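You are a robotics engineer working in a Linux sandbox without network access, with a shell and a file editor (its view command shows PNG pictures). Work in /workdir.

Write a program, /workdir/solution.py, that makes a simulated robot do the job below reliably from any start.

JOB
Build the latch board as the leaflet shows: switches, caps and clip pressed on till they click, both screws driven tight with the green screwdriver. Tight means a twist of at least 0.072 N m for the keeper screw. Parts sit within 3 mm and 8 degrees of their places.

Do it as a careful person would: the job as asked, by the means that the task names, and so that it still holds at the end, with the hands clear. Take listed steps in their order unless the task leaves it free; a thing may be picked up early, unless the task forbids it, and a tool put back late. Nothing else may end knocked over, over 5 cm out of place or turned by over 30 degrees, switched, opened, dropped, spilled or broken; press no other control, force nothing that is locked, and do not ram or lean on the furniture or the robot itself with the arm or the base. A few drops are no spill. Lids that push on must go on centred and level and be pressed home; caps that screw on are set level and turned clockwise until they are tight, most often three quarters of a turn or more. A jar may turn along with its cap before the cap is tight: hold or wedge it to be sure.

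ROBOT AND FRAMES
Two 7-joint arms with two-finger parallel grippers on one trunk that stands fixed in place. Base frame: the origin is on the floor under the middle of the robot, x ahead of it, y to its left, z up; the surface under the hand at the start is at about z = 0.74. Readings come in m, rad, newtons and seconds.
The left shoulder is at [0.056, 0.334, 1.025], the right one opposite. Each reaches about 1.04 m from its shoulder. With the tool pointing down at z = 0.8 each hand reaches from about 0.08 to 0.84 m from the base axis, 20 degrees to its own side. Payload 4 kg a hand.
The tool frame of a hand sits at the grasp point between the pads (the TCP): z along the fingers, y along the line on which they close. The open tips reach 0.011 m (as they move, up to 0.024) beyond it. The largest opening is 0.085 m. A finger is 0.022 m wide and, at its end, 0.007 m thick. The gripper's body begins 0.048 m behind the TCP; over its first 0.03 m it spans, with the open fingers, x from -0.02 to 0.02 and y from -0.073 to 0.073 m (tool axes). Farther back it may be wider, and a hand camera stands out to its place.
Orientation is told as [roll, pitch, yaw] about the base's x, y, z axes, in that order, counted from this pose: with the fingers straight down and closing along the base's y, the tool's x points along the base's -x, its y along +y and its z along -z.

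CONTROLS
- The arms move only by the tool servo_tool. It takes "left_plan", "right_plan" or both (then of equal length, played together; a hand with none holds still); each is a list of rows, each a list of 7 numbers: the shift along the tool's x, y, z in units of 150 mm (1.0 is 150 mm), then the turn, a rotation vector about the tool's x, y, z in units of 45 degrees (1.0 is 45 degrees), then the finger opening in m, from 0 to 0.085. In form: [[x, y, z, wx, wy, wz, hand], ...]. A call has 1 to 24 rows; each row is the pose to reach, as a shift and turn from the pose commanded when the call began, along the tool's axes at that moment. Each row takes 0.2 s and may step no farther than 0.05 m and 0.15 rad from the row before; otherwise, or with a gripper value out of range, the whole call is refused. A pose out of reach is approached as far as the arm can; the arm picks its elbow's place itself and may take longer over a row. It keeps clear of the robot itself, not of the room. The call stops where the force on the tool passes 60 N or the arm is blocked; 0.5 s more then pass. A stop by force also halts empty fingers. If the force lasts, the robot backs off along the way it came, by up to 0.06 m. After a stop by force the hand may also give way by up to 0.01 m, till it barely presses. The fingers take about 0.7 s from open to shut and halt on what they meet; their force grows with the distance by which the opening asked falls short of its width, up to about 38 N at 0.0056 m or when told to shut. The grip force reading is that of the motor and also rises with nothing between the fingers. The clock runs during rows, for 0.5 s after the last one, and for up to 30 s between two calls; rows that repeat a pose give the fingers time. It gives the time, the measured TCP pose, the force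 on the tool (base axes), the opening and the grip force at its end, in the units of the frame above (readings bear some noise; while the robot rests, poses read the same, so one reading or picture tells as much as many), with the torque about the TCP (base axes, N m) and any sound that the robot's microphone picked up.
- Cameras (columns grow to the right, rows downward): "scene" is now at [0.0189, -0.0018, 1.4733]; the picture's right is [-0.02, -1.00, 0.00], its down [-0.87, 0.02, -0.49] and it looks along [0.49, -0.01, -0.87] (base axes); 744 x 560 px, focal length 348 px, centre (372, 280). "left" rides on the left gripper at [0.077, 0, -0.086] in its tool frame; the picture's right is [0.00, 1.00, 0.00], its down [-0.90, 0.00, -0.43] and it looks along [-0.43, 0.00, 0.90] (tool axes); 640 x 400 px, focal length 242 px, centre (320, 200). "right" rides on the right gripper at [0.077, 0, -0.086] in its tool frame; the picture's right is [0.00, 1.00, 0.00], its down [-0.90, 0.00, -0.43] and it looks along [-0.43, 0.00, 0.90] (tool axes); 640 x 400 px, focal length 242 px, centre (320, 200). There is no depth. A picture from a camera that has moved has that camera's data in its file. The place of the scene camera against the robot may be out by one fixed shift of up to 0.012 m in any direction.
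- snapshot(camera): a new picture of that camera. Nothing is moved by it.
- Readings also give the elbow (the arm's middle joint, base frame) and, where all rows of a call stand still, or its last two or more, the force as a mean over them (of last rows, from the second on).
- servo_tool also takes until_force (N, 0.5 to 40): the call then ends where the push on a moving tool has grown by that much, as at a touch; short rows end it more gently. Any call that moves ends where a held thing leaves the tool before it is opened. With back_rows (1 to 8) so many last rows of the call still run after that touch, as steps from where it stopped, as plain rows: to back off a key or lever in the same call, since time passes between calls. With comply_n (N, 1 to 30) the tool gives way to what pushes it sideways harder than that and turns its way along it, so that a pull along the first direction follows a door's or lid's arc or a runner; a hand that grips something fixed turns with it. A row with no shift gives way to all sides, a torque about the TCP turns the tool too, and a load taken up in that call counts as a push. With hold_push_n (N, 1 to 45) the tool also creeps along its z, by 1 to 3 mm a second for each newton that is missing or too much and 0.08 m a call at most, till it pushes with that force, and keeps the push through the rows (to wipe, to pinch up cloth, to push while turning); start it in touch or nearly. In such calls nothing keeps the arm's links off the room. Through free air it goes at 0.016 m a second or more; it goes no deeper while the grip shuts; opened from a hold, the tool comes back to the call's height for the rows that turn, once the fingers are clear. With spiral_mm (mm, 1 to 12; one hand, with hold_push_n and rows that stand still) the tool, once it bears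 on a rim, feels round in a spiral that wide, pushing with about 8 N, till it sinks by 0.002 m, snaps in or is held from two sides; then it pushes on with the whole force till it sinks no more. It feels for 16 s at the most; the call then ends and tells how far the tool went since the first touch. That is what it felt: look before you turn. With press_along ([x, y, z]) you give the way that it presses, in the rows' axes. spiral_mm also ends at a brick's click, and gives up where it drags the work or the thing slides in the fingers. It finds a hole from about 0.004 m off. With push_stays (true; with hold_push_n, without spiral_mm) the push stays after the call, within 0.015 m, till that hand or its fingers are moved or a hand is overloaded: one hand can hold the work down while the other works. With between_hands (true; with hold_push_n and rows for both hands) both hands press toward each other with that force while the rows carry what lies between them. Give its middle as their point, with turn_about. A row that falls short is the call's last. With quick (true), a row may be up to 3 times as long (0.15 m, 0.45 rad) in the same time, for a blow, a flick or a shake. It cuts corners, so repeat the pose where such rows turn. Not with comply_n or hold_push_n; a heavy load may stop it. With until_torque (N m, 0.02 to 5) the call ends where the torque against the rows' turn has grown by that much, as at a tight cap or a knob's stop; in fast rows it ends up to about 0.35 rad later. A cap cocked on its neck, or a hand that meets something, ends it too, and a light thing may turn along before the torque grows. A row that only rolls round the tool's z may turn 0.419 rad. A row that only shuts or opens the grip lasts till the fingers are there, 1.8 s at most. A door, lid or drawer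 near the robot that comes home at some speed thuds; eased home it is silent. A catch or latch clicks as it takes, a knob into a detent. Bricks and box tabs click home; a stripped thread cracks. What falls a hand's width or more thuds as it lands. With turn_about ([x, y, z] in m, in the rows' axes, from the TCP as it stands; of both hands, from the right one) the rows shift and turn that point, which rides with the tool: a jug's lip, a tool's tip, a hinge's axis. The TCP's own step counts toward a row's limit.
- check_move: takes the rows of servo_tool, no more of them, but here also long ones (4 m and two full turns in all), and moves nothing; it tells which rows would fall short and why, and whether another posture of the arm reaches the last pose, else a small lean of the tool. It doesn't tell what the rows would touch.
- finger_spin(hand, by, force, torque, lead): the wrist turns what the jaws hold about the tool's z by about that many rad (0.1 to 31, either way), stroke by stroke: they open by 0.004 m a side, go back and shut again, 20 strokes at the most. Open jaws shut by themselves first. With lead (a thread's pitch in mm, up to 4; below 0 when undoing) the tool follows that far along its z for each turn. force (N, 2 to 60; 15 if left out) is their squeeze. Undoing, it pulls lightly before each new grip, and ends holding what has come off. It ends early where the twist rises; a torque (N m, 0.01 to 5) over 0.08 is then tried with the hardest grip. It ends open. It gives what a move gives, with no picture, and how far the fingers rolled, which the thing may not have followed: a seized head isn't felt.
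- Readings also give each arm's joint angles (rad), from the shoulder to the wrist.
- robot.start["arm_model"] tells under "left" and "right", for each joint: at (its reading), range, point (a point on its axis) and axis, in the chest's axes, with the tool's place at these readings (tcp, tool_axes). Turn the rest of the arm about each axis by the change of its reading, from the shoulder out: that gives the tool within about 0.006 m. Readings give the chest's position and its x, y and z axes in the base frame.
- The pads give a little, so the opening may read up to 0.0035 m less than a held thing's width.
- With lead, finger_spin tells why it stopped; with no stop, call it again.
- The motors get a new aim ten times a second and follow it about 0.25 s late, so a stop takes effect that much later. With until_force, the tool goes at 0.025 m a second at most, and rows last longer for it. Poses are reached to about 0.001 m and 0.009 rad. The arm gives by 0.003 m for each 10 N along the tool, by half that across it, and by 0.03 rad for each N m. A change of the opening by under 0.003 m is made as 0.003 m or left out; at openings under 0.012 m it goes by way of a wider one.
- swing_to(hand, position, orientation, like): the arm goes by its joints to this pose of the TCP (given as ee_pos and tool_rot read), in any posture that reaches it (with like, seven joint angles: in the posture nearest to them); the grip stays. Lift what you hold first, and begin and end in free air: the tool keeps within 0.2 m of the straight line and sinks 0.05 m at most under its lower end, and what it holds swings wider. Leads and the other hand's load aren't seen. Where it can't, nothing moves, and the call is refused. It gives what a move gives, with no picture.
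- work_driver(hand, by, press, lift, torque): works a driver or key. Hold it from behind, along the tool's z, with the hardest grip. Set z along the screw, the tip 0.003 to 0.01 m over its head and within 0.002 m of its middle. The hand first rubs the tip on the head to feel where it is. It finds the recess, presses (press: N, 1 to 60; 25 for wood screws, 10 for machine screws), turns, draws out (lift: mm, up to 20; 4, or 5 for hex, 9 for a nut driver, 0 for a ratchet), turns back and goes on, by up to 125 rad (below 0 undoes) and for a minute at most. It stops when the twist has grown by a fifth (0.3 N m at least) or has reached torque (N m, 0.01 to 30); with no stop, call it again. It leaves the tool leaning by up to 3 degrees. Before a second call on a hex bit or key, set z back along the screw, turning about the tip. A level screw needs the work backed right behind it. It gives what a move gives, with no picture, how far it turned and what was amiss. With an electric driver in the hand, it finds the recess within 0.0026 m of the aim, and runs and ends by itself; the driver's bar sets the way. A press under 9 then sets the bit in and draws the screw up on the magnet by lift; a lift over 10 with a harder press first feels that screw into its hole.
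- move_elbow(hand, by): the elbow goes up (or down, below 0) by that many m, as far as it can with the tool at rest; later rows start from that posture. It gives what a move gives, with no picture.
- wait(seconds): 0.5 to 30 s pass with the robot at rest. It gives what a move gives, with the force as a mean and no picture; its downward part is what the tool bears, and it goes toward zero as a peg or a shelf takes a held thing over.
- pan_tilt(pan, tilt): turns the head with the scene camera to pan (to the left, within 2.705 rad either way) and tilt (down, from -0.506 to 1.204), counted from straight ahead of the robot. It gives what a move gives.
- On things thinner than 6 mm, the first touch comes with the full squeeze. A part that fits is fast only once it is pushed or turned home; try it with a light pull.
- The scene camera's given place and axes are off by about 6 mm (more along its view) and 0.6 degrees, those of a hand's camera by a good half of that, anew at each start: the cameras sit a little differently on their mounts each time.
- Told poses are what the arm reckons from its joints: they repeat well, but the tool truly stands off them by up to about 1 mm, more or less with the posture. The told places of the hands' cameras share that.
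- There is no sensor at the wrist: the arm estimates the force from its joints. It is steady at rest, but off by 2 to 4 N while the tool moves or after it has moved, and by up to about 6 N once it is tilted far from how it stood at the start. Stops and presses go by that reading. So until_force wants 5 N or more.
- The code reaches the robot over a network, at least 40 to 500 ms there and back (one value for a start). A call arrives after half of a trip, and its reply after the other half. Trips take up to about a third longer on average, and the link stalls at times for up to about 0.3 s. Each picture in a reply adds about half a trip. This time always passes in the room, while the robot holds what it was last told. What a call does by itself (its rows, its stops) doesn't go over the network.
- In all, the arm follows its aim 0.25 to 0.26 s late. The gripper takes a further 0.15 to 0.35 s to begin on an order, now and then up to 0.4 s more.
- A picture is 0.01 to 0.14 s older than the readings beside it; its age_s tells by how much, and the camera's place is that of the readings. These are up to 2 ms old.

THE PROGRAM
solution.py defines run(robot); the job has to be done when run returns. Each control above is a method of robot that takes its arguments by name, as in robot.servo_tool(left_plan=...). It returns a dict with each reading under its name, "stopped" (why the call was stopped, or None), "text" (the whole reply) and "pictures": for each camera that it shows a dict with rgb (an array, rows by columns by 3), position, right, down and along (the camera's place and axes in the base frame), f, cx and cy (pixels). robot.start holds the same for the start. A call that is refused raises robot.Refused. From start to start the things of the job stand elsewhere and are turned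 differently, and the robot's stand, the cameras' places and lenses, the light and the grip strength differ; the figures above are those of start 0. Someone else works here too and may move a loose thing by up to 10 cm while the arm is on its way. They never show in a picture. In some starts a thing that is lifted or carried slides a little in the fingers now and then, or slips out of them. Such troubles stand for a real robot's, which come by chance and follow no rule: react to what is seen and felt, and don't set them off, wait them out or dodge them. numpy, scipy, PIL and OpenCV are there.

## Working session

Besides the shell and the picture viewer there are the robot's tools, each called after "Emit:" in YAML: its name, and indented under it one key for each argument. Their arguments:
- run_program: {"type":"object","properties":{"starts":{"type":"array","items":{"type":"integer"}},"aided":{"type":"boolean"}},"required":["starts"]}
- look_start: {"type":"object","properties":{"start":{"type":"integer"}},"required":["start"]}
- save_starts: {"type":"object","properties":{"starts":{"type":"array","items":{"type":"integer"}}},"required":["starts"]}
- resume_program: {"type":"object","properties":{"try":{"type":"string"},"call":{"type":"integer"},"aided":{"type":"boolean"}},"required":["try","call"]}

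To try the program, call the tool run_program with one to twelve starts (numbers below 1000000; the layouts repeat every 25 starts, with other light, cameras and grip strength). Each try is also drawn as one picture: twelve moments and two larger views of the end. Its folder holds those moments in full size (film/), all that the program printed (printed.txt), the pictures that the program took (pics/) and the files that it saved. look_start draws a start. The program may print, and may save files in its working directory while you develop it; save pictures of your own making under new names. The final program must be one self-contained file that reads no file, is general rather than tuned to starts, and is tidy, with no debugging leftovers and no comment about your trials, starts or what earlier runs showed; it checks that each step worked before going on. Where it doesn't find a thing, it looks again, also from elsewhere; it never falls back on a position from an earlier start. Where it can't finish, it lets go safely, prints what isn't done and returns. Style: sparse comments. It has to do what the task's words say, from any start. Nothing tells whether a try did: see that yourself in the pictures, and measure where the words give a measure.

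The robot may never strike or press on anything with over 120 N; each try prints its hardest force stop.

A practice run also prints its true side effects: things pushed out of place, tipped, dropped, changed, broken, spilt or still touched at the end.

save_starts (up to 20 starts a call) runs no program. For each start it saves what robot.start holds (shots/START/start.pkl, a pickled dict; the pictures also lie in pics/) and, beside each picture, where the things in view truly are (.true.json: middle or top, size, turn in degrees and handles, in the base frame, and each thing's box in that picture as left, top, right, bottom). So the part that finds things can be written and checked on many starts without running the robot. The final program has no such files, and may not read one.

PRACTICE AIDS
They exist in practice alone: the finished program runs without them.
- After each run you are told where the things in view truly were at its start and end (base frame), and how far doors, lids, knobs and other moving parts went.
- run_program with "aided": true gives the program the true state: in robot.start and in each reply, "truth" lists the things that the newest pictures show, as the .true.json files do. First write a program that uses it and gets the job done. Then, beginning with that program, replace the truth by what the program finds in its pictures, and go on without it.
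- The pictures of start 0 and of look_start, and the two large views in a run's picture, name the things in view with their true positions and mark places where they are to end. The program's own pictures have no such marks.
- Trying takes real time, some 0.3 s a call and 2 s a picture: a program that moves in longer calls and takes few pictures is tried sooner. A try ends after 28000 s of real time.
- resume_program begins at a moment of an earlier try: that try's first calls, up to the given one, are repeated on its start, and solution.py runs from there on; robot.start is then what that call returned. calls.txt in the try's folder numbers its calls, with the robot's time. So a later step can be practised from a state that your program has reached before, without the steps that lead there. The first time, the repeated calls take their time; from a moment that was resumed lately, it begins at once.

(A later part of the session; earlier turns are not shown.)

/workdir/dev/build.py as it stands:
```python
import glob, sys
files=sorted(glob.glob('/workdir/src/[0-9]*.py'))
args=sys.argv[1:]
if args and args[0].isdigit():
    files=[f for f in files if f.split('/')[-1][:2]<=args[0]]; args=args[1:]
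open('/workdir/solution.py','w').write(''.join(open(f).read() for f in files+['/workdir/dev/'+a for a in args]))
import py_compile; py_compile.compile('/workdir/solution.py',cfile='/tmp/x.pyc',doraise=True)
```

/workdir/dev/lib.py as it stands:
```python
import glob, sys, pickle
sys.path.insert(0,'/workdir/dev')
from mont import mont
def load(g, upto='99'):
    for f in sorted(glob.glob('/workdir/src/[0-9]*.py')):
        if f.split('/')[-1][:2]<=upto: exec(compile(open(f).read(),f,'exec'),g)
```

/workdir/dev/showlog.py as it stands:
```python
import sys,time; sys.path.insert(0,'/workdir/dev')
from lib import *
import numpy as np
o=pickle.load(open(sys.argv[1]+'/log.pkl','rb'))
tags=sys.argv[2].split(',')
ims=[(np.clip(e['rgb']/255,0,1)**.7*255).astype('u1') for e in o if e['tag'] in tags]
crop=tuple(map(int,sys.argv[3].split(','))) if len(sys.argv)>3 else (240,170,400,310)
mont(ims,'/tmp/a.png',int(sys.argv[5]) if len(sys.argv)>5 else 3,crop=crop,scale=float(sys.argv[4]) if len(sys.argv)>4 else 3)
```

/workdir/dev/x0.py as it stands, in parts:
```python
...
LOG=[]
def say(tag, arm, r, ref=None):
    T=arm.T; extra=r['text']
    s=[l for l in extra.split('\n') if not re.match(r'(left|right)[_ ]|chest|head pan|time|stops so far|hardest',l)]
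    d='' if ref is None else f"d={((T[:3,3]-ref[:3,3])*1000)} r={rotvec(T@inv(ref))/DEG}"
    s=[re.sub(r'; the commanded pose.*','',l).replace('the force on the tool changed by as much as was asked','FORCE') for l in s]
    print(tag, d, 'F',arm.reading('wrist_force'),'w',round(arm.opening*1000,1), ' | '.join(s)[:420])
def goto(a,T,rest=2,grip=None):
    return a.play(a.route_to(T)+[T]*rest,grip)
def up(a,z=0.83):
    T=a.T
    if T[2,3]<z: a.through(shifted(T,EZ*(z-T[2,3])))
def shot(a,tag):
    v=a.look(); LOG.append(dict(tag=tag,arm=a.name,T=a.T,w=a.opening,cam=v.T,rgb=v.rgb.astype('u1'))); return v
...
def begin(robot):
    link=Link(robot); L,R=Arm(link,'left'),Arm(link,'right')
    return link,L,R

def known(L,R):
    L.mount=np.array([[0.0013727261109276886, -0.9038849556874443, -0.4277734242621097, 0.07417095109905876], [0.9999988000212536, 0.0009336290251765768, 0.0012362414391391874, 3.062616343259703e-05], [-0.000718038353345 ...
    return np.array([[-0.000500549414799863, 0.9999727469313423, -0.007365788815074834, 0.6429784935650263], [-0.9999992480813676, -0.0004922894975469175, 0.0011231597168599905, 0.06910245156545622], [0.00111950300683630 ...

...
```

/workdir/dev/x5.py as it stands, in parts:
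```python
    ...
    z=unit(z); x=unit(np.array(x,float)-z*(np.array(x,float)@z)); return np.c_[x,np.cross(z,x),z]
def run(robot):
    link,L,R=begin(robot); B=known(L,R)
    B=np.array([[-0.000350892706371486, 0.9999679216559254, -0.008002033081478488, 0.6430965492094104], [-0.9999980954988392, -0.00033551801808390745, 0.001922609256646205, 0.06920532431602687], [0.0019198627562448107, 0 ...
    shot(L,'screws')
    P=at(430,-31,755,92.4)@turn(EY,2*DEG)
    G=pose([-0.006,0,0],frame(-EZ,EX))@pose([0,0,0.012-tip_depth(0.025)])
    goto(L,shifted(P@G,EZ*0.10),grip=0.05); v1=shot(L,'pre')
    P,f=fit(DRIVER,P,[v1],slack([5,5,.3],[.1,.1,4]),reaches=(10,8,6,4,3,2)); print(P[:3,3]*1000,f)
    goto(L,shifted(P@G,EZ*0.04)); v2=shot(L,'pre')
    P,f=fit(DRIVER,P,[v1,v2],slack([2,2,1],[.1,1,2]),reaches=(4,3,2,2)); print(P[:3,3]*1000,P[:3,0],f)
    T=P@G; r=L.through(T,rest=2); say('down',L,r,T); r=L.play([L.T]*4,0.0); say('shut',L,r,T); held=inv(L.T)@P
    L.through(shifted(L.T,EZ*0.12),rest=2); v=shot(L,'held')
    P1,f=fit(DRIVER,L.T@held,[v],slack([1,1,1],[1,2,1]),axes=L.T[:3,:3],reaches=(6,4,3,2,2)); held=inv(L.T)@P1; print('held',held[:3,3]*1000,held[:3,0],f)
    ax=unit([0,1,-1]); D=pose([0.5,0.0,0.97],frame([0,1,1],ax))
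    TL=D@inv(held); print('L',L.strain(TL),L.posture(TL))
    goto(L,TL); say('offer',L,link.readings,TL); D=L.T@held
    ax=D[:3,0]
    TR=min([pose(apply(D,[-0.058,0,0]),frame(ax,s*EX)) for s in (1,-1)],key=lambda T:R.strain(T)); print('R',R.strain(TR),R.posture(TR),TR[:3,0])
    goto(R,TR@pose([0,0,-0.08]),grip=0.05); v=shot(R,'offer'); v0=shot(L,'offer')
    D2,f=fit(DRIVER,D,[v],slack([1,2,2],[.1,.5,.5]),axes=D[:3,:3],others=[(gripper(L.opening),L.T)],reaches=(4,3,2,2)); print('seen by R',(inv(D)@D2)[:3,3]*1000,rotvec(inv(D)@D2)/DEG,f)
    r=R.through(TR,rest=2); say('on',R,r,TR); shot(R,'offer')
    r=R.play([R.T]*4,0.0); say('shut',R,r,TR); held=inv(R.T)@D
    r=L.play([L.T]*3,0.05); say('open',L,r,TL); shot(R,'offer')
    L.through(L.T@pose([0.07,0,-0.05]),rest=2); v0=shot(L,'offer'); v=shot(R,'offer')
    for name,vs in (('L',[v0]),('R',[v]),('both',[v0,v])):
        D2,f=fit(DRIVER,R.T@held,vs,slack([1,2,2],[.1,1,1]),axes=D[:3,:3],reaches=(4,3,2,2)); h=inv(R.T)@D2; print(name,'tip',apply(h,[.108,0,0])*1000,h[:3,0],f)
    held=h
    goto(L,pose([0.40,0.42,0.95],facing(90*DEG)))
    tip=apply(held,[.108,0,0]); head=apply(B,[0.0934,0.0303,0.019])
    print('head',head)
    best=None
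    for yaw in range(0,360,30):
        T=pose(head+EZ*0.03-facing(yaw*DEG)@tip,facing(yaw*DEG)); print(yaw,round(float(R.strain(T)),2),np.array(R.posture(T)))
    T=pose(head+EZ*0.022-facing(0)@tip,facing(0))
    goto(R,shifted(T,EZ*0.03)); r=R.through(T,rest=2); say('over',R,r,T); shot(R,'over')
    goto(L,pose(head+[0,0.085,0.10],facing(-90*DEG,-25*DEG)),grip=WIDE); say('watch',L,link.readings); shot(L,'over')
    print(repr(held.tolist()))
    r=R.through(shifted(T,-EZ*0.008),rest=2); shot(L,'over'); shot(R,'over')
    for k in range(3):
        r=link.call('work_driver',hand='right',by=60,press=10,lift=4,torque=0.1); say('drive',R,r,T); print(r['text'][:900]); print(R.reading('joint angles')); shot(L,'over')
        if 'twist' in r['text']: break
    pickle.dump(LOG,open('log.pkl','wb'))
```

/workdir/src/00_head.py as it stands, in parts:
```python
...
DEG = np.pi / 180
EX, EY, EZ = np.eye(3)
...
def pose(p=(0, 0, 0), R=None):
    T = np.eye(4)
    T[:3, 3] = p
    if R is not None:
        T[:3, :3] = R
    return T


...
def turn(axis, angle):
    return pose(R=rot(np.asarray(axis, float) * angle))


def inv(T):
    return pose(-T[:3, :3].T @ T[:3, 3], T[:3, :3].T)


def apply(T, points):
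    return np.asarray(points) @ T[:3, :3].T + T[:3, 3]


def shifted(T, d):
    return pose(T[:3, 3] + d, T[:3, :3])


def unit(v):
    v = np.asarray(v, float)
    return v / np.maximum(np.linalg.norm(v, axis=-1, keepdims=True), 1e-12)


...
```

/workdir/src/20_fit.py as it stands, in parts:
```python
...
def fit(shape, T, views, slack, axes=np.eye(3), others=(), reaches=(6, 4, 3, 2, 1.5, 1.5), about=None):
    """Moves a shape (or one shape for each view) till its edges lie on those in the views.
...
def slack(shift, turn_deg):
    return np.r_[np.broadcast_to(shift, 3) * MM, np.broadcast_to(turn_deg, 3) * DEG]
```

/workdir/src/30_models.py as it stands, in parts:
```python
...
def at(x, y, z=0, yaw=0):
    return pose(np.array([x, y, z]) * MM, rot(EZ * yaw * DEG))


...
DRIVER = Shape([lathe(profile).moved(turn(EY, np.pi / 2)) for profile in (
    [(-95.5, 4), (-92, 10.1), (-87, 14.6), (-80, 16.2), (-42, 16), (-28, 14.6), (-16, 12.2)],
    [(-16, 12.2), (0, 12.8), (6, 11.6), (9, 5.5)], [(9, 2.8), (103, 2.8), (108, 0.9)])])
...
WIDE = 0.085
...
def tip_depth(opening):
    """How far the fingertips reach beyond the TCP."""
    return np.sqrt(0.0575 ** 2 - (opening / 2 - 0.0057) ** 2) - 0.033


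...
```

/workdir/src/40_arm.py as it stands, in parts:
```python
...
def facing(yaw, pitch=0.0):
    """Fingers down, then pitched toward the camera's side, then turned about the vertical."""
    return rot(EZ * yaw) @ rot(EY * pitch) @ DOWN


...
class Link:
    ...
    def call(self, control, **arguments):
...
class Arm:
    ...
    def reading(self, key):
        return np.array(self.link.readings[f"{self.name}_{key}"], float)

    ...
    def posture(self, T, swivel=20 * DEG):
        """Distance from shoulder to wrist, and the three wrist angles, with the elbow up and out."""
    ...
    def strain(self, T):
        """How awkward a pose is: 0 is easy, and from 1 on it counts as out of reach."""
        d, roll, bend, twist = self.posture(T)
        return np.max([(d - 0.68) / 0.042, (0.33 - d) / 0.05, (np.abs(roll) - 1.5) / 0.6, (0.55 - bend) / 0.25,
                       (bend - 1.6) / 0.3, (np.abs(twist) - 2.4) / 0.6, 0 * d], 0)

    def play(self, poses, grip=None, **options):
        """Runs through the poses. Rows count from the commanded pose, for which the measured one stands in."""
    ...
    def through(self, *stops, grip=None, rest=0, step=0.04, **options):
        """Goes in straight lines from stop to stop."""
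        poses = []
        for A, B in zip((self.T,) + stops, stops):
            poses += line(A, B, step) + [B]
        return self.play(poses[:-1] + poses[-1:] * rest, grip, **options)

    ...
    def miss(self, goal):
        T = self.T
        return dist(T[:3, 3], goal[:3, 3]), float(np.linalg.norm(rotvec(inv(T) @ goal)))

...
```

Emit:
resume_program:
  try: "008_start0"
  call: 82
  aided: true

```text
start 0: the program ran to its end; ended at 184 s after 40 calls; force stops 0; side effects: none; picture: runs/009_start0/film.png
truly, at the start (base frame, m): cam lever middle [0.417, 0.224, 0.744], turned -12.0 degrees; cam lever middle [0.852, 0.365, 0.744], turned 9.0 degrees; latch slide middle [0.542, 0.4, 0.744], turned -166.0 degrees; return spring middle [0.716, -0.169, 0.745], turned 4.0 degrees; keeper bar middle [0.787, -0.095, 0.744], turned 89.0 degrees; black microswitch middle [0.759, 0.267, 0.745], turned -128.0 degrees; red microswitch middle [0.682, 0.264, 0.745], turned 154.0 degrees; grey microswitch middle [0.617, 0.299, 0.745], turned -178.0 degrees; push cap middle [0.745, -0.017, 0.745], turned 166.0 degrees; push cap middle [0.608, 0.245, 0.745], turned 118.0 degrees; push cap middle [0.541, 0.039, 0.745], turned 137.0 degrees; push cap middle [0.508, 0.3, 0.745], turned 147.0 degrees; wire clip middle [0.753, -0.236, 0.747], turned 153.0 degrees; keeper screw middle [0.472, 0.086, 0.743], turned 158.0 degrees; keeper screw middle [0.528, 0.093, 0.743], turned 16.0 degrees; screw rest middle [0.605, -0.145, 0.749], turned -90.0 degrees
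truly, at the end (base frame, m): cam lever middle [0.417, 0.224, 0.744], turned -12.0 degrees; cam lever middle [0.852, 0.365, 0.744], turned 9.0 degrees; return spring middle [0.716, -0.169, 0.745], turned 4.0 degrees; keeper bar middle [0.673, 0.071, 0.765], turned 90.0 degrees; black microswitch middle [0.759, 0.267, 0.745], turned -128.0 degrees; red microswitch middle [0.682, 0.264, 0.745], turned 154.0 degrees; grey microswitch middle [0.617, 0.299, 0.745], turned -178.0 degrees; push cap middle [0.745, -0.017, 0.745], turned 166.0 degrees; push cap middle [0.608, 0.245, 0.745], turned 118.0 degrees; push cap middle [0.541, 0.039, 0.745], turned 137.0 degrees; push cap middle [0.508, 0.3, 0.745], turned 147.0 degrees; wire clip middle [0.753, -0.236, 0.747], turned 153.0 degrees; keeper screw middle [0.673, -0.024, 0.771], turned 148.0 degrees; keeper screw middle [0.673, 0.164, 0.768], turned 93.0 degrees; latch board middle [0.645, 0.07, 0.756], turned -90.0 degrees; screw rest middle [0.605, -0.145, 0.749], turned -90.0 degrees
les: [0.784, 1.21, 1.63, 1.471, 1.691, -1.85, -3.06]
left_elbow: [0.3489, 0.059, 1.167]
right_ee_pos: [0.6733, -0.0245, 0.9499]
right_tool_rot: [0.002, 0.003, 0.0]
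right_wrist_force: [-1.0, 0.1, -2.4]
right_moment: [0.03, -0.07, -0.1]
right_opening: 0.0
right_grip_force: 30.5
right_joint angles: [0.377, 1.141, -0.632, 0.318, 0.571, 1.74, 2.576]
right_elbow: [0.4169, -0.1961, 1.2041]
chest position: [0.0, -0.0, 1.0248]
chest axes: [[1.0, 0.0, 0.0], [0.0, 1.0, 0.0], [0.0, 0.0, 1.0]]
head pan, tilt: [-0.023, 1.054]
turned: 0.0
stopped: shut, and nothing is held
[ 0.38  1.14 -0.63  0.32  0.57  1.74  2.58]
drive d=[ 0.12  0.07 -8.2 ] r=[ 0.11  0.17 -0.  ] F [-1.   0.  -2.5] w 0.0 turned: 0.0 | stopped: shut, and nothing is held
time: 183.1
left_ee_pos: [0.5878, 0.1729, 0.8937]
left_tool_rot: [0.25, -0.162, -2.573]
left_wrist_force: [0.7, -1.2, 0.2]
left_moment: [0.16, 0.11, -0.09]
left_opening: 0.0853
left_grip_force: 0.0
left_joint angles: [0.784, 1.21, 1.63, 1.471, 1.691, -1.85, -3.06]
left_elbow: [0.3489, 0.059, 1.167]
right_ee_pos: [0.6733, -0.0244, 0.9499]
right_tool_rot: [0.002, 0.003, 0.0]
right_wrist_force: [-1.0, 0.0, -2.5]
right_moment: [0.03, -0.05, -0.1]
right_opening: 0.0
right_grip_force: 30.3
right_joint angles: [0.377, 1.141, -0.632, 0.318, 0.571, 1.74, 2.576]
right_elbow: [0.4169, -0.1961, 1.2041]
chest position: [0.0, -0.0, 1.0248]
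chest axes: [[1.0, 0.0, 0.0], [0.0, 1.0, 0.0], [0.0, 0.0, 1.0]]
head pan, tilt: [-0.023, 1.054]
turned: 0.0
stopped: shut, and nothing is held
[ 0.38  1.14 -0.63  0.32  0.57  1.74  2.58]
drive d=[ 0.12  0.07 -8.2 ] r=[ 0.11  0.17 -0.  ] F [-1.   0.2 -2.4] w 0.0 turned: 0.0 | stopped: shut, and nothing is held
time: 183.8
left_ee_pos: [0.5878, 0.1729, 0.8937]
left_tool_rot: [0.25, -0.162, -2.573]
left_wrist_force: [0.6, -1.2, 0.3]
left_moment: [0.16, 0.11, -0.08]
left_opening: 0.0853
left_grip_force: 0.1
left_joint angles: [0.784, 1.21, 1.63, 1.471, 1.691, -1.85, -3.06]
left_elbow: [0.3489, 0.059, 1.167]
right_ee_pos: [0.6733, -0.0244, 0.9499]
right_tool_rot: [0.002, 0.003, 0.0]
right_wrist_force: [-1.0, 0.2, -2.4]
right_moment: [0.02, -0.06, -0.09]
right_opening: 0.0
right_grip_force: 30.3
right_joint angles: [0.377, 1.141, -0.632, 0.318, 0.571, 1.74, 2.576]
right_elbow: [0.4169, -0.1961, 1.2041]
chest position: [0.0, -0.0, 1.0248]
chest axes: [[1.0, 0.0, 0.0], [0.0, 1.0, 0.0], [0.0, 0.0, 1.0]]
head pan, tilt: [-0.023, 1.054]
turned: 0.0
stopped: shut, and nothing is held
[ 0.38  1.14 -0.63  0.32  0.57  1.74  2.58]
```

```bash
cd /workdir; head -32 runs/009_start0/printed.txt | cut -c1-260
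```

```text
[429.28 -30.89 755.07] 0.47953762530985117
[430.12 -29.63 756.59] [-0.04  1.   -0.04] 0.4789794286712973
down d=[43.49 13.99 94.21] r=[  0.37  -7.71 -83.31] F [-1.9  0.8  0.8] w 50.0 
shut d=[43.49 13.99 94.21] r=[  0.37  -7.71 -83.31] F [-1.9  0.9  0.7] w 0.0 
held [-47.32  -8.63 105.27] [ 0.13 -0.99 -0.04] 0.12413639829578045
L 0.0 (array(0.52), np.float64(-0.5999198125050016), np.float64(0.9523412195066976), np.float64(-0.022978564797336894))
offer d=[-0.16  0.58  0.62] r=[ 0.05 -0.48  0.16] F [ 1.  -1.6  0.6] w 0.0 
R 0.0 (array(0.49), np.float64(0.588893807273113), np.float64(0.851679333727255), np.float64(-0.07646495858977713)) [ 1. -0.  0.]
seen by R [ 0.05 -0.7  -1.85] [ 0.    0.16 -0.  ] 0.04199509232561601
on d=[ 0.03 -0.48  0.32] r=[ 0.04 -0.13 -0.33] F [ 0.1 -0.4 -3.4] w 50.0 
shut d=[ 0.03 -0.58  0.32] r=[ 0.04 -0.13 -0.33] F [ 0.1 -0.5 -3.4] w 0.0 
open d=[-0.26  0.58  0.42] r=[ 0.05 -0.48  0.16] F [ 0.7 -2.7 -0.8] w 49.6 
L tip [  0.33   0.91 166.64] [-0.01 -0.    1.  ] 0.09414959746762716
R tip [ -0.88   0.74 166.64] [-0.01  0.    1.  ] 0.0602548631356757
both tip [ -0.03   0.3  166.63] [-0.01 -0.01  1.  ] 0.07420949296446831
head [ 0.67 -0.02  0.77]
0 1.24 [ 0.73 -0.34  1.83 -2.64]
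30 1.25 [ 0.73 -0.34  1.83  3.12]
60 1.25 [ 0.73 -0.34  1.83  2.6 ]
90 1.25 [ 0.73 -0.34  1.83  2.07]
120 1.25 [ 0.73 -0.34  1.83  1.55]
150 1.25 [ 0.73 -0.34  1.83  1.03]
180 1.25 [ 0.73 -0.34  1.83  0.5 ]
210 1.25 [ 0.73 -0.34  1.83 -0.02]
240 1.24 [ 0.73 -0.34  1.83 -0.54]
270 1.24 [ 0.73 -0.34  1.82 -1.06]
300 1.24 [ 0.73 -0.34  1.82 -1.59]
330 1.24 [ 0.73 -0.34  1.82 -2.11]
over d=[0.62 0.67 0.7 ] r=[-0.4   0.29  0.  ] F [-0.3  0.3 -2.5] w 0.0 
watch  F [ 0.7 -1.3  0.3] w 85.3 
[[-0.011787908502886284, -0.9998764809232411, -0.010395581257622412, 0.0012463396996499343], [-0.007445495497527552, 0.010483783559723478, -0.9999173240218764, 0.0011031620612256265], [0.9999028001810598, -0.011709533672572952, -0.007568157718163656, 0.0586382
drive d=[ 0.12 -0.03 -8.2 ] r=[ 0.11  0.17 -0.  ] F [-1.   0.1 -2.4] w 0.0 turned: 0.0 | stopped: shut, and nothing is held
```

View /workdir/runs/009_start0/film.png

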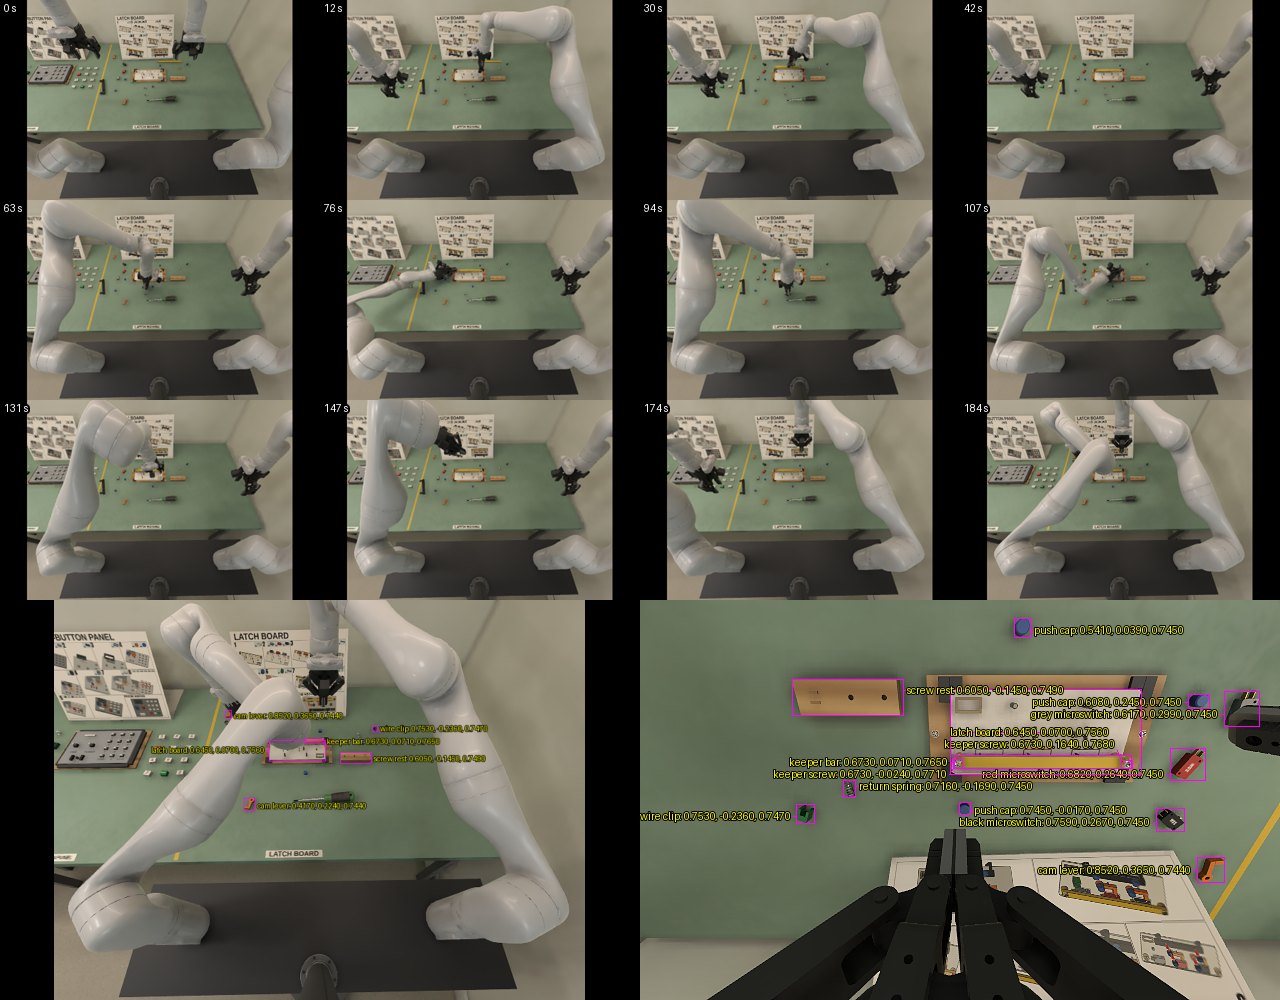

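```bash
cd /workdir; python - <<'E'
import pickle, numpy as np
np.set_printoptions(precision=3,suppress=True,linewidth=200)
st=pickle.load(open('shots/0/start.pkl','rb'))
for n in ('left','right'):
    m=st['arm_model'][n]
    for k,v in m.items(): print(n,k,np.array(v).tolist())
E
ls runs/009_start0 runs/009_start0/film; sed -n 1,200p runs/009_start0/calls.txt | tail -45 | tr '\n' ';'; grep -n "strain\|posture" dev/e*.py | head
```

```text
left at [-0.76096, 0.60999, -1.35438, 1.44461, 0.59411, 1.54933, 2.58012]
left range [[-3.05433, 3.05433], [-2.19911, 2.19911], [-3.05433, 3.05433], [0.03491, 2.53073], [-3.05433, 3.05433], [-2.04204, 2.04204], [-3.05433, 3.05433]]
left point [[0.06, 0.33, -0.1284], [0.0563, 0.3339, 0.0], [0.1392, 0.4216, 0.1724], [0.2237, 0.5002, 0.3484], [0.3975, 0.385, 0.3481], [0.4871, 0.3285, 0.3461], [0.4874, 0.3282, 0.1786]]
left axis [[0.0, 0.0, -1.0], [-0.6897, 0.7241, 0.0], [0.4148, 0.3951, 0.8197], [0.4316, 0.7076, -0.5595], [0.8469, -0.5314, -0.0189], [0.5315, 0.847, 0.0002], [0.0023, -0.0012, -1.0]]
left slides [False, False, False, False, False, False, False]
left tcp [0.4877, 0.328, 0.0366]
left tool_axes [[-1.0, -0.001, -0.0023], [-0.001, 1.0, -0.0012], [0.0023, -0.0012, -1.0]]
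right at [-0.02513, 0.57194, -0.70337, 1.31493, 0.36146, 1.38021, 2.47558]
right range [[-3.05433, 3.05433], [-2.19911, 2.19911], [-3.05433, 3.05433], [0.03491, 2.53073], [-3.05433, 3.05433], [-2.04204, 2.04204], [-3.05433, 3.05433]]
right point [[0.06, -0.33, -0.1284], [0.0599, -0.3354, 0.0], [0.1735, -0.3446, 0.1769], [0.284, -0.3425, 0.356], [0.4418, -0.2112, 0.3194], [0.5236, -0.1468, 0.2996], [0.5235, -0.1459, 0.1322]]
right axis [[0.0, 0.0, 1.0], [0.0251, 0.9997, 0.0], [-0.5411, 0.0136, -0.8408], [-0.5245, 0.7761, 0.3501], [-0.7729, -0.6065, 0.1865], [-0.6169, 0.787, 0.0029], [-0.0005, -0.0041, 1.0]]
right slides [False, False, False, False, False, False, False]
right tcp [0.5236, -0.1454, -0.0099]
right tool_axes [[-1.0, 0.0011, -0.0005], [0.0011, 1.0, 0.0041], [0.0005, 0.0041, -1.0]]
runs/009_start0:
calls.txt
film
film.png
log.pkl
pics
printed.txt
solution.py

runs/009_start0/film:
00_0s.png
01_12s.png
02_30s.png
03_42s.png
04_63s.png
05_76s.png
06_94s.png
07_107s.png
08_131s.png
09_147s.png
10_174s.png
11_184s.png
78 112.6 s servo_tool;79 118.3 s servo_tool;80 123.1 s servo_tool;81 124.1 s servo_tool;82 124.4 s snapshot;83 124.8 s snapshot;84 130.6 s servo_tool;85 136.6 s servo_tool;86 137.6 s servo_tool;87 137.9 s snapshot;88 139.0 s servo_tool;89 139.3 s snapshot;90 140.5 s servo_tool;91 142.7 s servo_tool;92 143.8 s servo_tool;93 144.1 s snapshot;94 146.6 s servo_tool;95 150.4 s servo_tool;96 150.7 s snapshot;97 151.1 s snapshot;98 152.9 s servo_tool;99 153.2 s snapshot;100 155.8 s servo_tool;101 157.7 s servo_tool;102 158.0 s snapshot;103 160.0 s servo_tool;104 160.3 s snapshot;105 160.7 s snapshot;106 164.8 s servo_tool;107 170.6 s servo_tool;108 172.0 s servo_tool;109 173.5 s servo_tool;110 173.8 s snapshot;111 178.3 s servo_tool;112 179.3 s servo_tool;113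 179.6 s snapshot;114 181.2 s servo_tool;115 181.4 s snapshot;116 181.9 s snapshot;117 182.4 s work_driver;118 182.7 s snapshot;119 183.1 s work_driver;120 183.4 s snapshot;121 183.8 s work_driver;122 184.1 s snapshot;
```

```bash
cd /workdir; python - <<'E'
s=open('dev/x5.py').read()
s=s.replace("""    shot(L,'screws')
""","""    shot(L,'screws'); print(L.reading('joint angles'))
    up(L,0.95); r=link.call('swing_to',hand='left',position=[0.4876,0.3282,1.0],orientation=[0,0,0],like=[-0.761,0.611,-1.354,1.445,0.593,1.55,2.58]); say('swing',L,r); print(L.reading('joint angles'))
""")
s=s.replace("say('down',L,r,T);","say('down',L,r,T); assert L.miss(T)[0]<0.003;")
s=s.replace("say('on',R,r,TR);","say('on',R,r,TR); assert R.miss(TR)[0]<0.003;")
s=s.replace("print(r['text'][:900]); ","")
s=s.replace("""    for yaw in range(0,360,30):
        T=pose(head+EZ*0.03-facing(yaw*DEG)@tip,facing(yaw*DEG)); print(yaw,round(float(R.strain(T)),2),np.array(R.posture(T)))
""","")
s=s.replace("T=pose(head+EZ*0.022-facing(0)@tip,facing(0))","Rr=facing(-120*DEG); T=pose(head+EZ*0.022-Rr@tip,Rr)")
s=s.replace("    goto(L,pose(head+[0,0.085,0.10],facing(-90*DEG,-25*DEG)),grip=WIDE);","    goto(L,pose(head+[0,0.085,0.10],facing(-90*DEG,-25*DEG)),grip=WIDE);")
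s=s.replace("    pickle.dump(LOG,open('log.pkl','wb'))\n","")
s=s.replace("def run(robot):","def run(robot):\n    try: run1(robot)\n    finally: pickle.dump(LOG,open('log.pkl','wb'))\ndef run1(robot):")
open('dev/x5.py','w').write(s)
s=open('dev/x0.py').read()
s=s.replace("""round(arm.opening*1000,1), ' | '""","""round(arm.opening*1000,1), 'q',arm.reading('joint angles'), ' | '""")
open('dev/x0.py','w').write(s)
E
python dev/build.py 55 x0.py x5.py
```

```text
(no output)
```

Emit:
resume_program:
  try: "008_start0"
  call: 82

```text
start 0: the program ran to its end; ended at 250 s after 41 calls; force stops 0; side effects: lb driver is still touched; picture: runs/010_start0/film.png
truly, at the start (base frame, m): cam lever middle [0.417, 0.224, 0.744], turned -12.0 degrees; cam lever middle [0.852, 0.365, 0.744], turned 9.0 degrees; latch slide middle [0.542, 0.4, 0.744], turned -166.0 degrees; return spring middle [0.716, -0.169, 0.745], turned 4.0 degrees; keeper bar middle [0.787, -0.095, 0.744], turned 89.0 degrees; black microswitch middle [0.759, 0.267, 0.745], turned -128.0 degrees; red microswitch middle [0.682, 0.264, 0.745], turned 154.0 degrees; grey microswitch middle [0.617, 0.299, 0.745], turned -178.0 degrees; push cap middle [0.745, -0.017, 0.745], turned 166.0 degrees; push cap middle [0.608, 0.245, 0.745], turned 118.0 degrees; push cap middle [0.541, 0.039, 0.745], turned 137.0 degrees; push cap middle [0.508, 0.3, 0.745], turned 147.0 degrees; wire clip middle [0.753, -0.236, 0.747], turned 153.0 degrees; keeper screw middle [0.472, 0.086, 0.743], turned 158.0 degrees; keeper screw middle [0.528, 0.093, 0.743], turned 16.0 degrees; screw rest middle [0.605, -0.145, 0.749], turned -90.0 degrees
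truly, at the end (base frame, m): cam lever middle [0.417, 0.224, 0.744], turned -12.0 degrees; cam lever middle [0.852, 0.365, 0.744], turned 9.0 degrees; latch slide middle [0.542, 0.4, 0.744], turned -166.0 degrees; return spring middle [0.716, -0.169, 0.745], turned 4.0 degrees; keeper bar middle [0.673, 0.072, 0.765], turned 91.0 degrees; black microswitch middle [0.759, 0.267, 0.745], turned -128.0 degrees; red microswitch middle [0.682, 0.264, 0.745], turned 154.0 degrees; grey microswitch middle [0.617, 0.299, 0.745], turned -178.0 degrees; push cap middle [0.745, -0.017, 0.745], turned 166.0 degrees; push cap middle [0.608, 0.245, 0.745], turned 118.0 degrees; push cap middle [0.541, 0.039, 0.745], turned 137.0 degrees; push cap middle [0.508, 0.3, 0.745], turned 147.0 degrees; wire clip middle [0.753, -0.236, 0.747], turned 153.0 degrees; keeper screw middle [0.674, -0.023, 0.768], turned 150.0 degrees; keeper screw middle [0.673, 0.165, 0.768], turned 93.0 degrees; green screwdriver middle [0.668, -0.031, 0.848], turned 156.0 degrees
down d=[0.38 0.09 0.2 ] r=[-0.09  0.12  0.33] F [-0.9 -0.6 -0.9] w 50.4 q [ 0.79  0.81  0.03  1.61 -0.08  0.69 -2.31] 
shut d=[ 0.18 -0.01  0.4 ] r=[-0.1   0.24  0.32] F [-1.6 -0.7 -0.5] w 27.2 q [ 0.79  0.81  0.03  1.61 -0.08  0.69 -2.31] 
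held [ 5.73  0.15 15.39] [1.   0.01 0.03] 0.5703783389174006
L 0.0 (array(0.5), np.float64(-0.5664264865350486), np.float64(0.7761103566834255), np.float64(-1.5454939587447183))
offer d=[ 0.26 -0.53 -0.31] r=[ 0.29  0.28 -0.27] F [-0.6 -0.6 -0.2] w 27.2 q [-0.02  0.54 -0.39  1.69 -0.72  0.85 -1.41] 
R 0.0 (array(0.49), np.float64(0.5949183517378753), np.float64(0.8566456369982355), np.float64(-0.08653756395935505)) [ 1.  0. -0.]
seen by R [-0.4   0.23  0.83] [ 0.   -0.21 -0.14] 0.5634749489959551
on d=[-0.46 -0.33 -0.16] r=[ 0.14 -0.   -0.21] F [-0.3  0.4 -4.8] w 50.0 q [-0.25  0.53 -0.59  1.7  -0.64  0.88  0.14] 
shut d=[-0.56 -0.23 -0.16] r=[ 0.14 -0.   -0.21] F [-0.3  0.3 -4.7] w 29.1 q [-0.25  0.53 -0.59  1.7  -0.64  0.88  0.14] 
open d=[ 0.16 -0.73 -0.41] r=[ 0.29  0.19 -0.19] F [-0.7 -0.2  1.3] w 50.0 q [-0.02  0.54 -0.39  1.69 -0.72  0.85 -1.42] 
L tip [ -1.1    0.36 166.23] [-0.01  0.    1.  ] 0.6437885814361148
R tip [ -0.3   0.4 166.5] [-0.01  0.01  1.  ] 0.6095759847846995
both tip [ -1.12   0.34 167.54] [-0.01  0.01  1.  ] 0.6183187265118336
head [ 0.67 -0.02  0.77]
over d=[1.33 0.72 1.49] r=[-0.19  0.24  0.08] F [ 0.1 -0.8 -2.5] w 29.1 q [ 0.41  1.19 -0.81  0.18  0.77  1.83  0.5 ] 
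watch  F [0.1 0.3 0.2] w 85.3 q [ 0.2   0.94 -0.05  1.04 -0.43  1.1  -1.61] 
[[-0.008835239524058826, -0.9999522368161488, 0.004178831048680455, -0.000167447880330851], [0.008223023762266676, -0.004251507445733761, -0.9999571523643622, -0.0005436609084199517], [0.9999271575583686, -0.008800498327923284, 0.00826019409109204, 0.05954850205819162], [0.0, 0.0, 0.0, 1.0]]
drive d=[ -3.37   5.62 -28.51] r=[ -4.75  -0.38 -44.9 ] F [-0.4  1.3 -4.6] w 29.1 q [ 0.5   1.28 -0.76  0.02  0.81  1.9  -0.23] turned: 0.087 | stopped: the bit has slid off the head
[ 0.5   1.28 -0.76  0.02  0.81  1.9  -0.23]
drive d=[ -3.27   3.02 -27.01] r=[ -4.18   0.42 -44.69] F [-0.4 -0.4 -3.3] w 29.1 q [ 0.48  1.28 -0.76  0.02  0.79  1.91 -0.22] turned: 0.0 | stopped: the arm has no room here
[ 0.48  1.28 -0.76  0.02  0.79  1.91 -0.22]
drive d=[ -3.87  -7.28 -44.71] r=[  -4.98    0.77 -108.29] F [-1.4  0.7 -2.8] w 29.1 q [ 0.4   1.24 -0.7   0.22  0.66  1.81 -1.38] turned: 0.698 | stopped: the bit has left its recess
[ 0.4   1.24 -0.7   0.22  0.66  1.81 -1.38]
```

```bash
cd /workdir; head -8 runs/010_start0/printed.txt | cut -c1-260; tail -12 runs/010_start0/calls.txt; python dev/showlog.py runs/010_start0 offer,over 120,0,520,300 1.2 3
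```

```text
[ 0.22  0.81 -0.21  1.42  3.05 -0.5   3.06]
swing  F [ 2.2  0.6 -1.2] w 85.3 q [-0.75  0.65 -1.29  1.59  0.64  1.39  2.53] 
[-0.75  0.65 -1.29  1.59  0.64  1.39  2.53]
[428.24 -31.38 754.99] 0.421269577532864
[428.47 -32.22 755.2 ] [-0.03  1.   -0.04] 0.44823577788636093
down d=[0.38 0.09 0.2 ] r=[-0.09  0.12  0.33] F [-0.9 -0.6 -0.9] w 50.4 q [ 0.79  0.81  0.03  1.61 -0.08  0.69 -2.31] 
shut d=[ 0.18 -0.01  0.4 ] r=[-0.1   0.24  0.32] F [-1.6 -0.7 -0.5] w 27.2 q [ 0.79  0.81  0.03  1.61 -0.08  0.69 -2.31] 
held [ 5.73  0.15 15.39] [1.   0.01 0.03] 0.5703783389174006
112 188.4 s servo_tool
113 189.3 s servo_tool
114 189.6 s snapshot
115 191.2 s servo_tool
116 191.5 s snapshot
117 191.9 s snapshot
118 219.0 s work_driver
119 219.2 s snapshot
120 236.1 s work_driver
121 236.4 s snapshot
122 249.6 s work_driver
123 249.9 s snapshot
```

View /tmp/a.png

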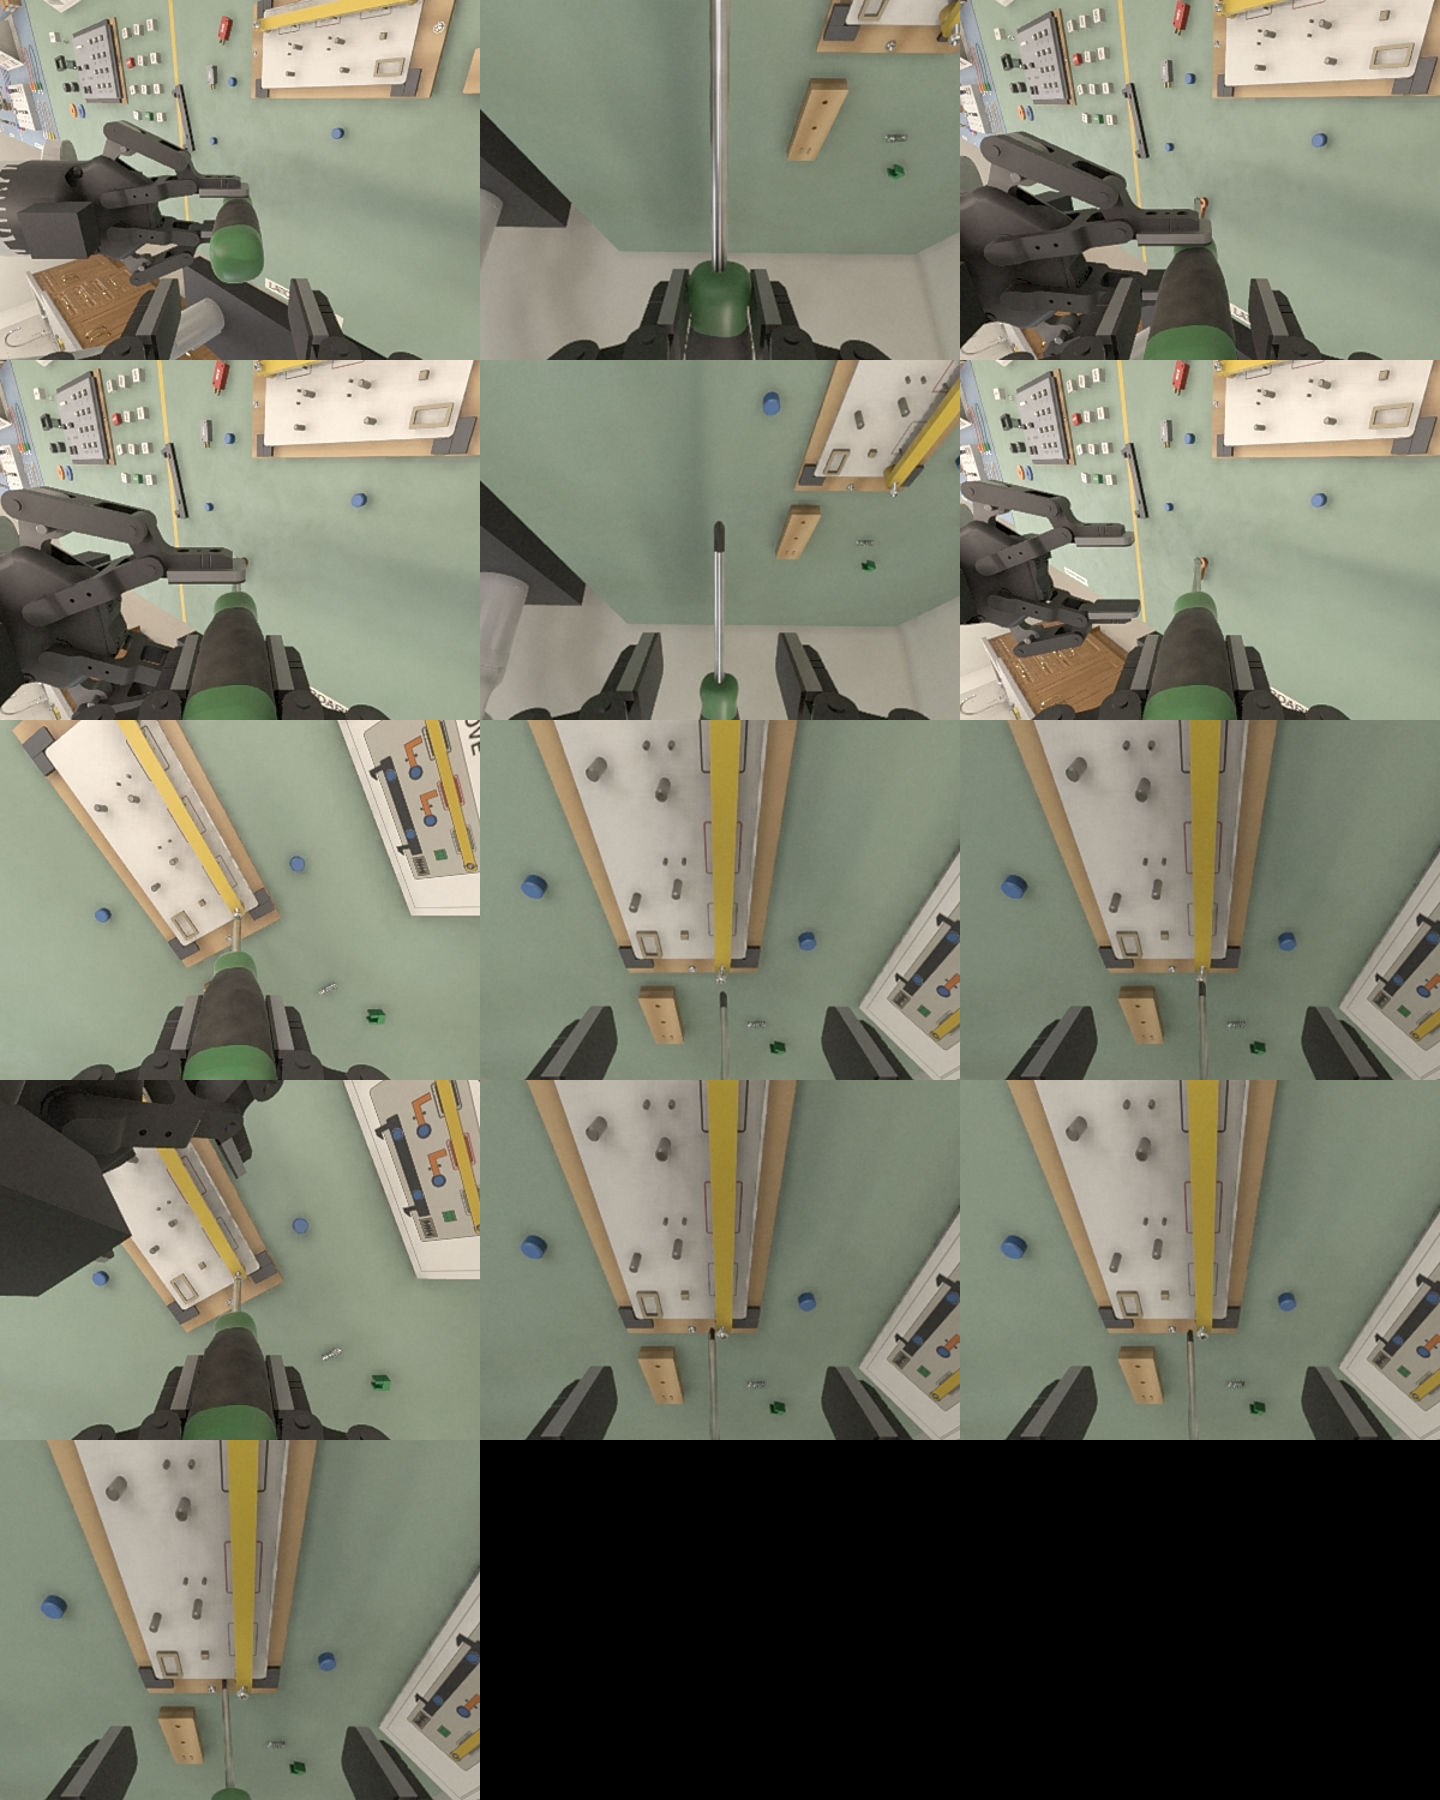

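```bash
cd /workdir; cat > dev/x6.py <<'E'

def frame(z,x):
    z=unit(z); x=unit(np.array(x,float)-z*(np.array(x,float)@z)); return np.c_[x,np.cross(z,x),z]
B0=np.array([[-0.000350892706371486, 0.9999679216559254, -0.008002033081478488, 0.6430965492094104], [-0.9999980954988392, -0.00033551801808390745, 0.001922609256646205, 0.06920532431602687], [0.0019198627562448107, 0.008002692471162554, 0.9999661349466836, 0.750049782976478], [0.0, 0.0, 0.0, 1.0]])
def run(robot):
    try: run1(robot)
    finally: pickle.dump(LOG,open('log.pkl','wb'))
def run1(robot):
    link,L,R=begin(robot); known(L,R); B=B0
    up(L,0.95); r=link.call('swing_to',hand='left',position=[0.4876,0.3282,1.0],orientation=[0,0,0],like=[-0.761,0.611,-1.354,1.445,0.593,1.55,2.58])
    g,t=R,L
    P=at(428.5,-32,755.2,91.7)@turn(EY,2*DEG)
    G=pose([-0.006,0,0],frame(-EZ,EX))@pose([0,0,0.012-tip_depth(0.025)])
    goto(g,shifted(P@G,EZ*0.04),grip=0.05); v2=shot(g,'pre')
    P,f=fit(DRIVER,P,[v2],slack([2,2,.3],[.1,.1,2]),reaches=(4,3,2,2)); print(P[:3,3]*1000,P[:3,0],f)
    T=P@G; r=g.through(T,rest=2); assert g.miss(T)[0]<0.003; r=g.play([g.T]*4,0.0); held=inv(g.T)@P
    g.through(shifted(g.T,EZ*0.12),rest=2); v=shot(g,'held')
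    P1,f=fit(DRIVER,g.T@held,[v],slack([1,1,1],[1,2,1]),axes=g.T[:3,:3],reaches=(6,4,3,2,2)); held=inv(g.T)@P1; print('held',held[:3,3]*1000,held[:3,0],f)
    ax=unit([0,g.side,-1]); D=pose([0.5,0.0,0.97],frame([0,g.side,1],ax))
    TL=D@inv(held)
    goto(g,TL); say('offer',g,link.readings,TL); D=g.T@held
    ax=D[:3,0]
    TR=min([pose(apply(D,[-0.050,0,0]),frame(ax,s*EX)) for s in (1,-1)],key=lambda T:t.strain(T))
    goto(t,TR@pose([0,0,-0.08]),grip=0.05); v=shot(t,'offer')
    r=t.through(TR,rest=2); say('on',t,r,TR); assert t.miss(TR)[0]<0.003
    r=t.play([t.T]*4,0.0); say('shut',t,r,TR); held=inv(t.T)@D
    r=g.play([g.T]*3,0.05)
    g.through(g.T@pose([0.07,0,-0.05]),rest=2); v0=shot(g,'offer'); v=shot(t,'offer')
    D2,f=fit(DRIVER,t.T@held,[v0,v],slack([1,2,2],[.1,1,1]),axes=D[:3,:3],reaches=(4,3,2,2)); held=inv(t.T)@D2; print('tip',apply(held,[.108,0,0])*1000,held[:3,0],f)
    goto(g,pose([0.40,-0.42,0.95],facing(-90*DEG)))
    tip=apply(held,[.108,0,0]); head=apply(B,[-0.0946,0.0303,0.019+0.009])
    Rr=facing(120*DEG); T=pose(head+EZ*0.006-Rr@tip,Rr)
    goto(t,shifted(T,EZ*0.03)); 
    goto(g,pose(head+[0,-0.125,0.10],facing(90*DEG,-35*DEG)),grip=WIDE); say('watch',g,link.readings)
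    r=t.through(T,rest=2); say('over',t,r,T); shot(t,'over'); shot(g,'over')
    for k in range(3):
        r=link.call('work_driver',hand=t.name,by=60,press=10,lift=4,torque=0.1); say('drive',t,r,T); print(t.reading('moment')); shot(g,'over')
        if r['stopped']: break
    t.through(shifted(t.T,EZ*0.03),rest=2); shot(g,'over')
E
python dev/build.py 55 x0.py x6.py
```

```text
(no output)
```

Emit:
resume_program:
  try: "008_start0"
  call: 82

```text
start 0: the program ran to its end; ended at 250 s after 31 calls; force stops 0; side effects: lb driver is still touched; picture: runs/011_start0/film.png
truly, at the start (base frame, m): cam lever middle [0.417, 0.224, 0.744], turned -12.0 degrees; cam lever middle [0.852, 0.365, 0.744], turned 9.0 degrees; latch slide middle [0.542, 0.4, 0.744], turned -166.0 degrees; return spring middle [0.716, -0.169, 0.745], turned 4.0 degrees; keeper bar middle [0.787, -0.095, 0.744], turned 89.0 degrees; black microswitch middle [0.759, 0.267, 0.745], turned -128.0 degrees; red microswitch middle [0.682, 0.264, 0.745], turned 154.0 degrees; grey microswitch middle [0.617, 0.299, 0.745], turned -178.0 degrees; push cap middle [0.745, -0.017, 0.745], turned 166.0 degrees; push cap middle [0.608, 0.245, 0.745], turned 118.0 degrees; push cap middle [0.541, 0.039, 0.745], turned 137.0 degrees; push cap middle [0.508, 0.3, 0.745], turned 147.0 degrees; wire clip middle [0.753, -0.236, 0.747], turned 153.0 degrees; keeper screw middle [0.472, 0.086, 0.743], turned 158.0 degrees; keeper screw middle [0.528, 0.093, 0.743], turned 16.0 degrees; screw rest middle [0.605, -0.145, 0.749], turned -90.0 degrees
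truly, at the end (base frame, m): cam lever middle [0.417, 0.224, 0.744], turned -12.0 degrees; cam lever middle [0.852, 0.365, 0.744], turned 9.0 degrees; latch slide middle [0.542, 0.4, 0.744], turned -166.0 degrees; keeper bar middle [0.673, 0.071, 0.765], turned 89.0 degrees; black microswitch middle [0.759, 0.267, 0.745], turned -128.0 degrees; red microswitch middle [0.682, 0.264, 0.745], turned 154.0 degrees; grey microswitch middle [0.617, 0.299, 0.745], turned -178.0 degrees; push cap middle [0.745, -0.017, 0.745], turned 166.0 degrees; push cap middle [0.608, 0.245, 0.745], turned 118.0 degrees; push cap middle [0.541, 0.039, 0.745], turned 137.0 degrees; push cap middle [0.508, 0.3, 0.745], turned 147.0 degrees; wire clip middle [0.753, -0.236, 0.747], turned 153.0 degrees; keeper screw middle [0.671, -0.024, 0.768], turned 140.0 degrees; keeper screw middle [0.674, 0.165, 0.768], turned 93.0 degrees; green screwdriver middle [0.67, 0.165, 0.882], turned 33.0 degrees; latch board middle [0.645, 0.071, 0.756], turned -90.0 degrees
[428.72 -30.39 755.23] [-0.04  1.   -0.04] 0.5073630354290293
held [ 6.23 -0.34 14.65] [1.   0.   0.02] 0.5602048560062483
offer d=[-0.1  -0.13 -0.67] r=[ 0.32 -0.05  0.  ] F [ 1.2  1.8 -3.7] w 27.2 q [ 0.09  0.51 -0.22  1.71 -0.86  0.89 -1.29] 
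on d=[ 0.12 -0.01 -0.11] r=[0.11 0.02 0.01] F [-0.9 -0.1  1.4] w 50.4 q [-0.31  0.58 -0.74  1.69 -0.5   0.81  0.02] 
shut d=[ 0.12  0.39 -0.01] r=[0.17 0.02 0.07] F [-1.   0.7  1.3] w 28.8 q [-0.31  0.58 -0.74  1.69 -0.5   0.81  0.02] 
tip [  0.69   0.82 157.18] [0.   0.01 1.  ] 0.5878495139250696
watch  F [ 3.5 -0.4 -4.3] w 85.3 q [ 0.3   0.99  0.    0.97 -0.67  1.07 -1.57] 
over d=[ 0.22 -0.05  0.31] r=[-0.16  0.04  0.03] F [ 0.6  0.2 -0.1] w 28.8 q [ 0.1   0.92 -0.46  0.81  0.36  1.46  0.62] 
drive d=[ -5.78  -0.85 -31.19] r=[  3.2   -1.08 145.  ] F [2.3 2.  0.8] w 28.8 q [ 0.57  1.01  0.87  0.87 -0.68  1.53 -1.43] turned: 0.0 | stopped: the bit has found no recess
[-0.23  0.33  0.12]
```

```bash
cd /workdir; tail -9 runs/011_start0/calls.txt; python dev/showlog.py runs/011_start0 over 240,100,400,260 4 2
```

```text
105 181.7 s servo_tool
106 182.7 s servo_tool
107 184.1 s servo_tool
108 184.3 s snapshot
109 184.8 s snapshot
110 247.8 s work_driver
111 248.1 s snapshot
112 249.7 s servo_tool
113 250.0 s snapshot
```

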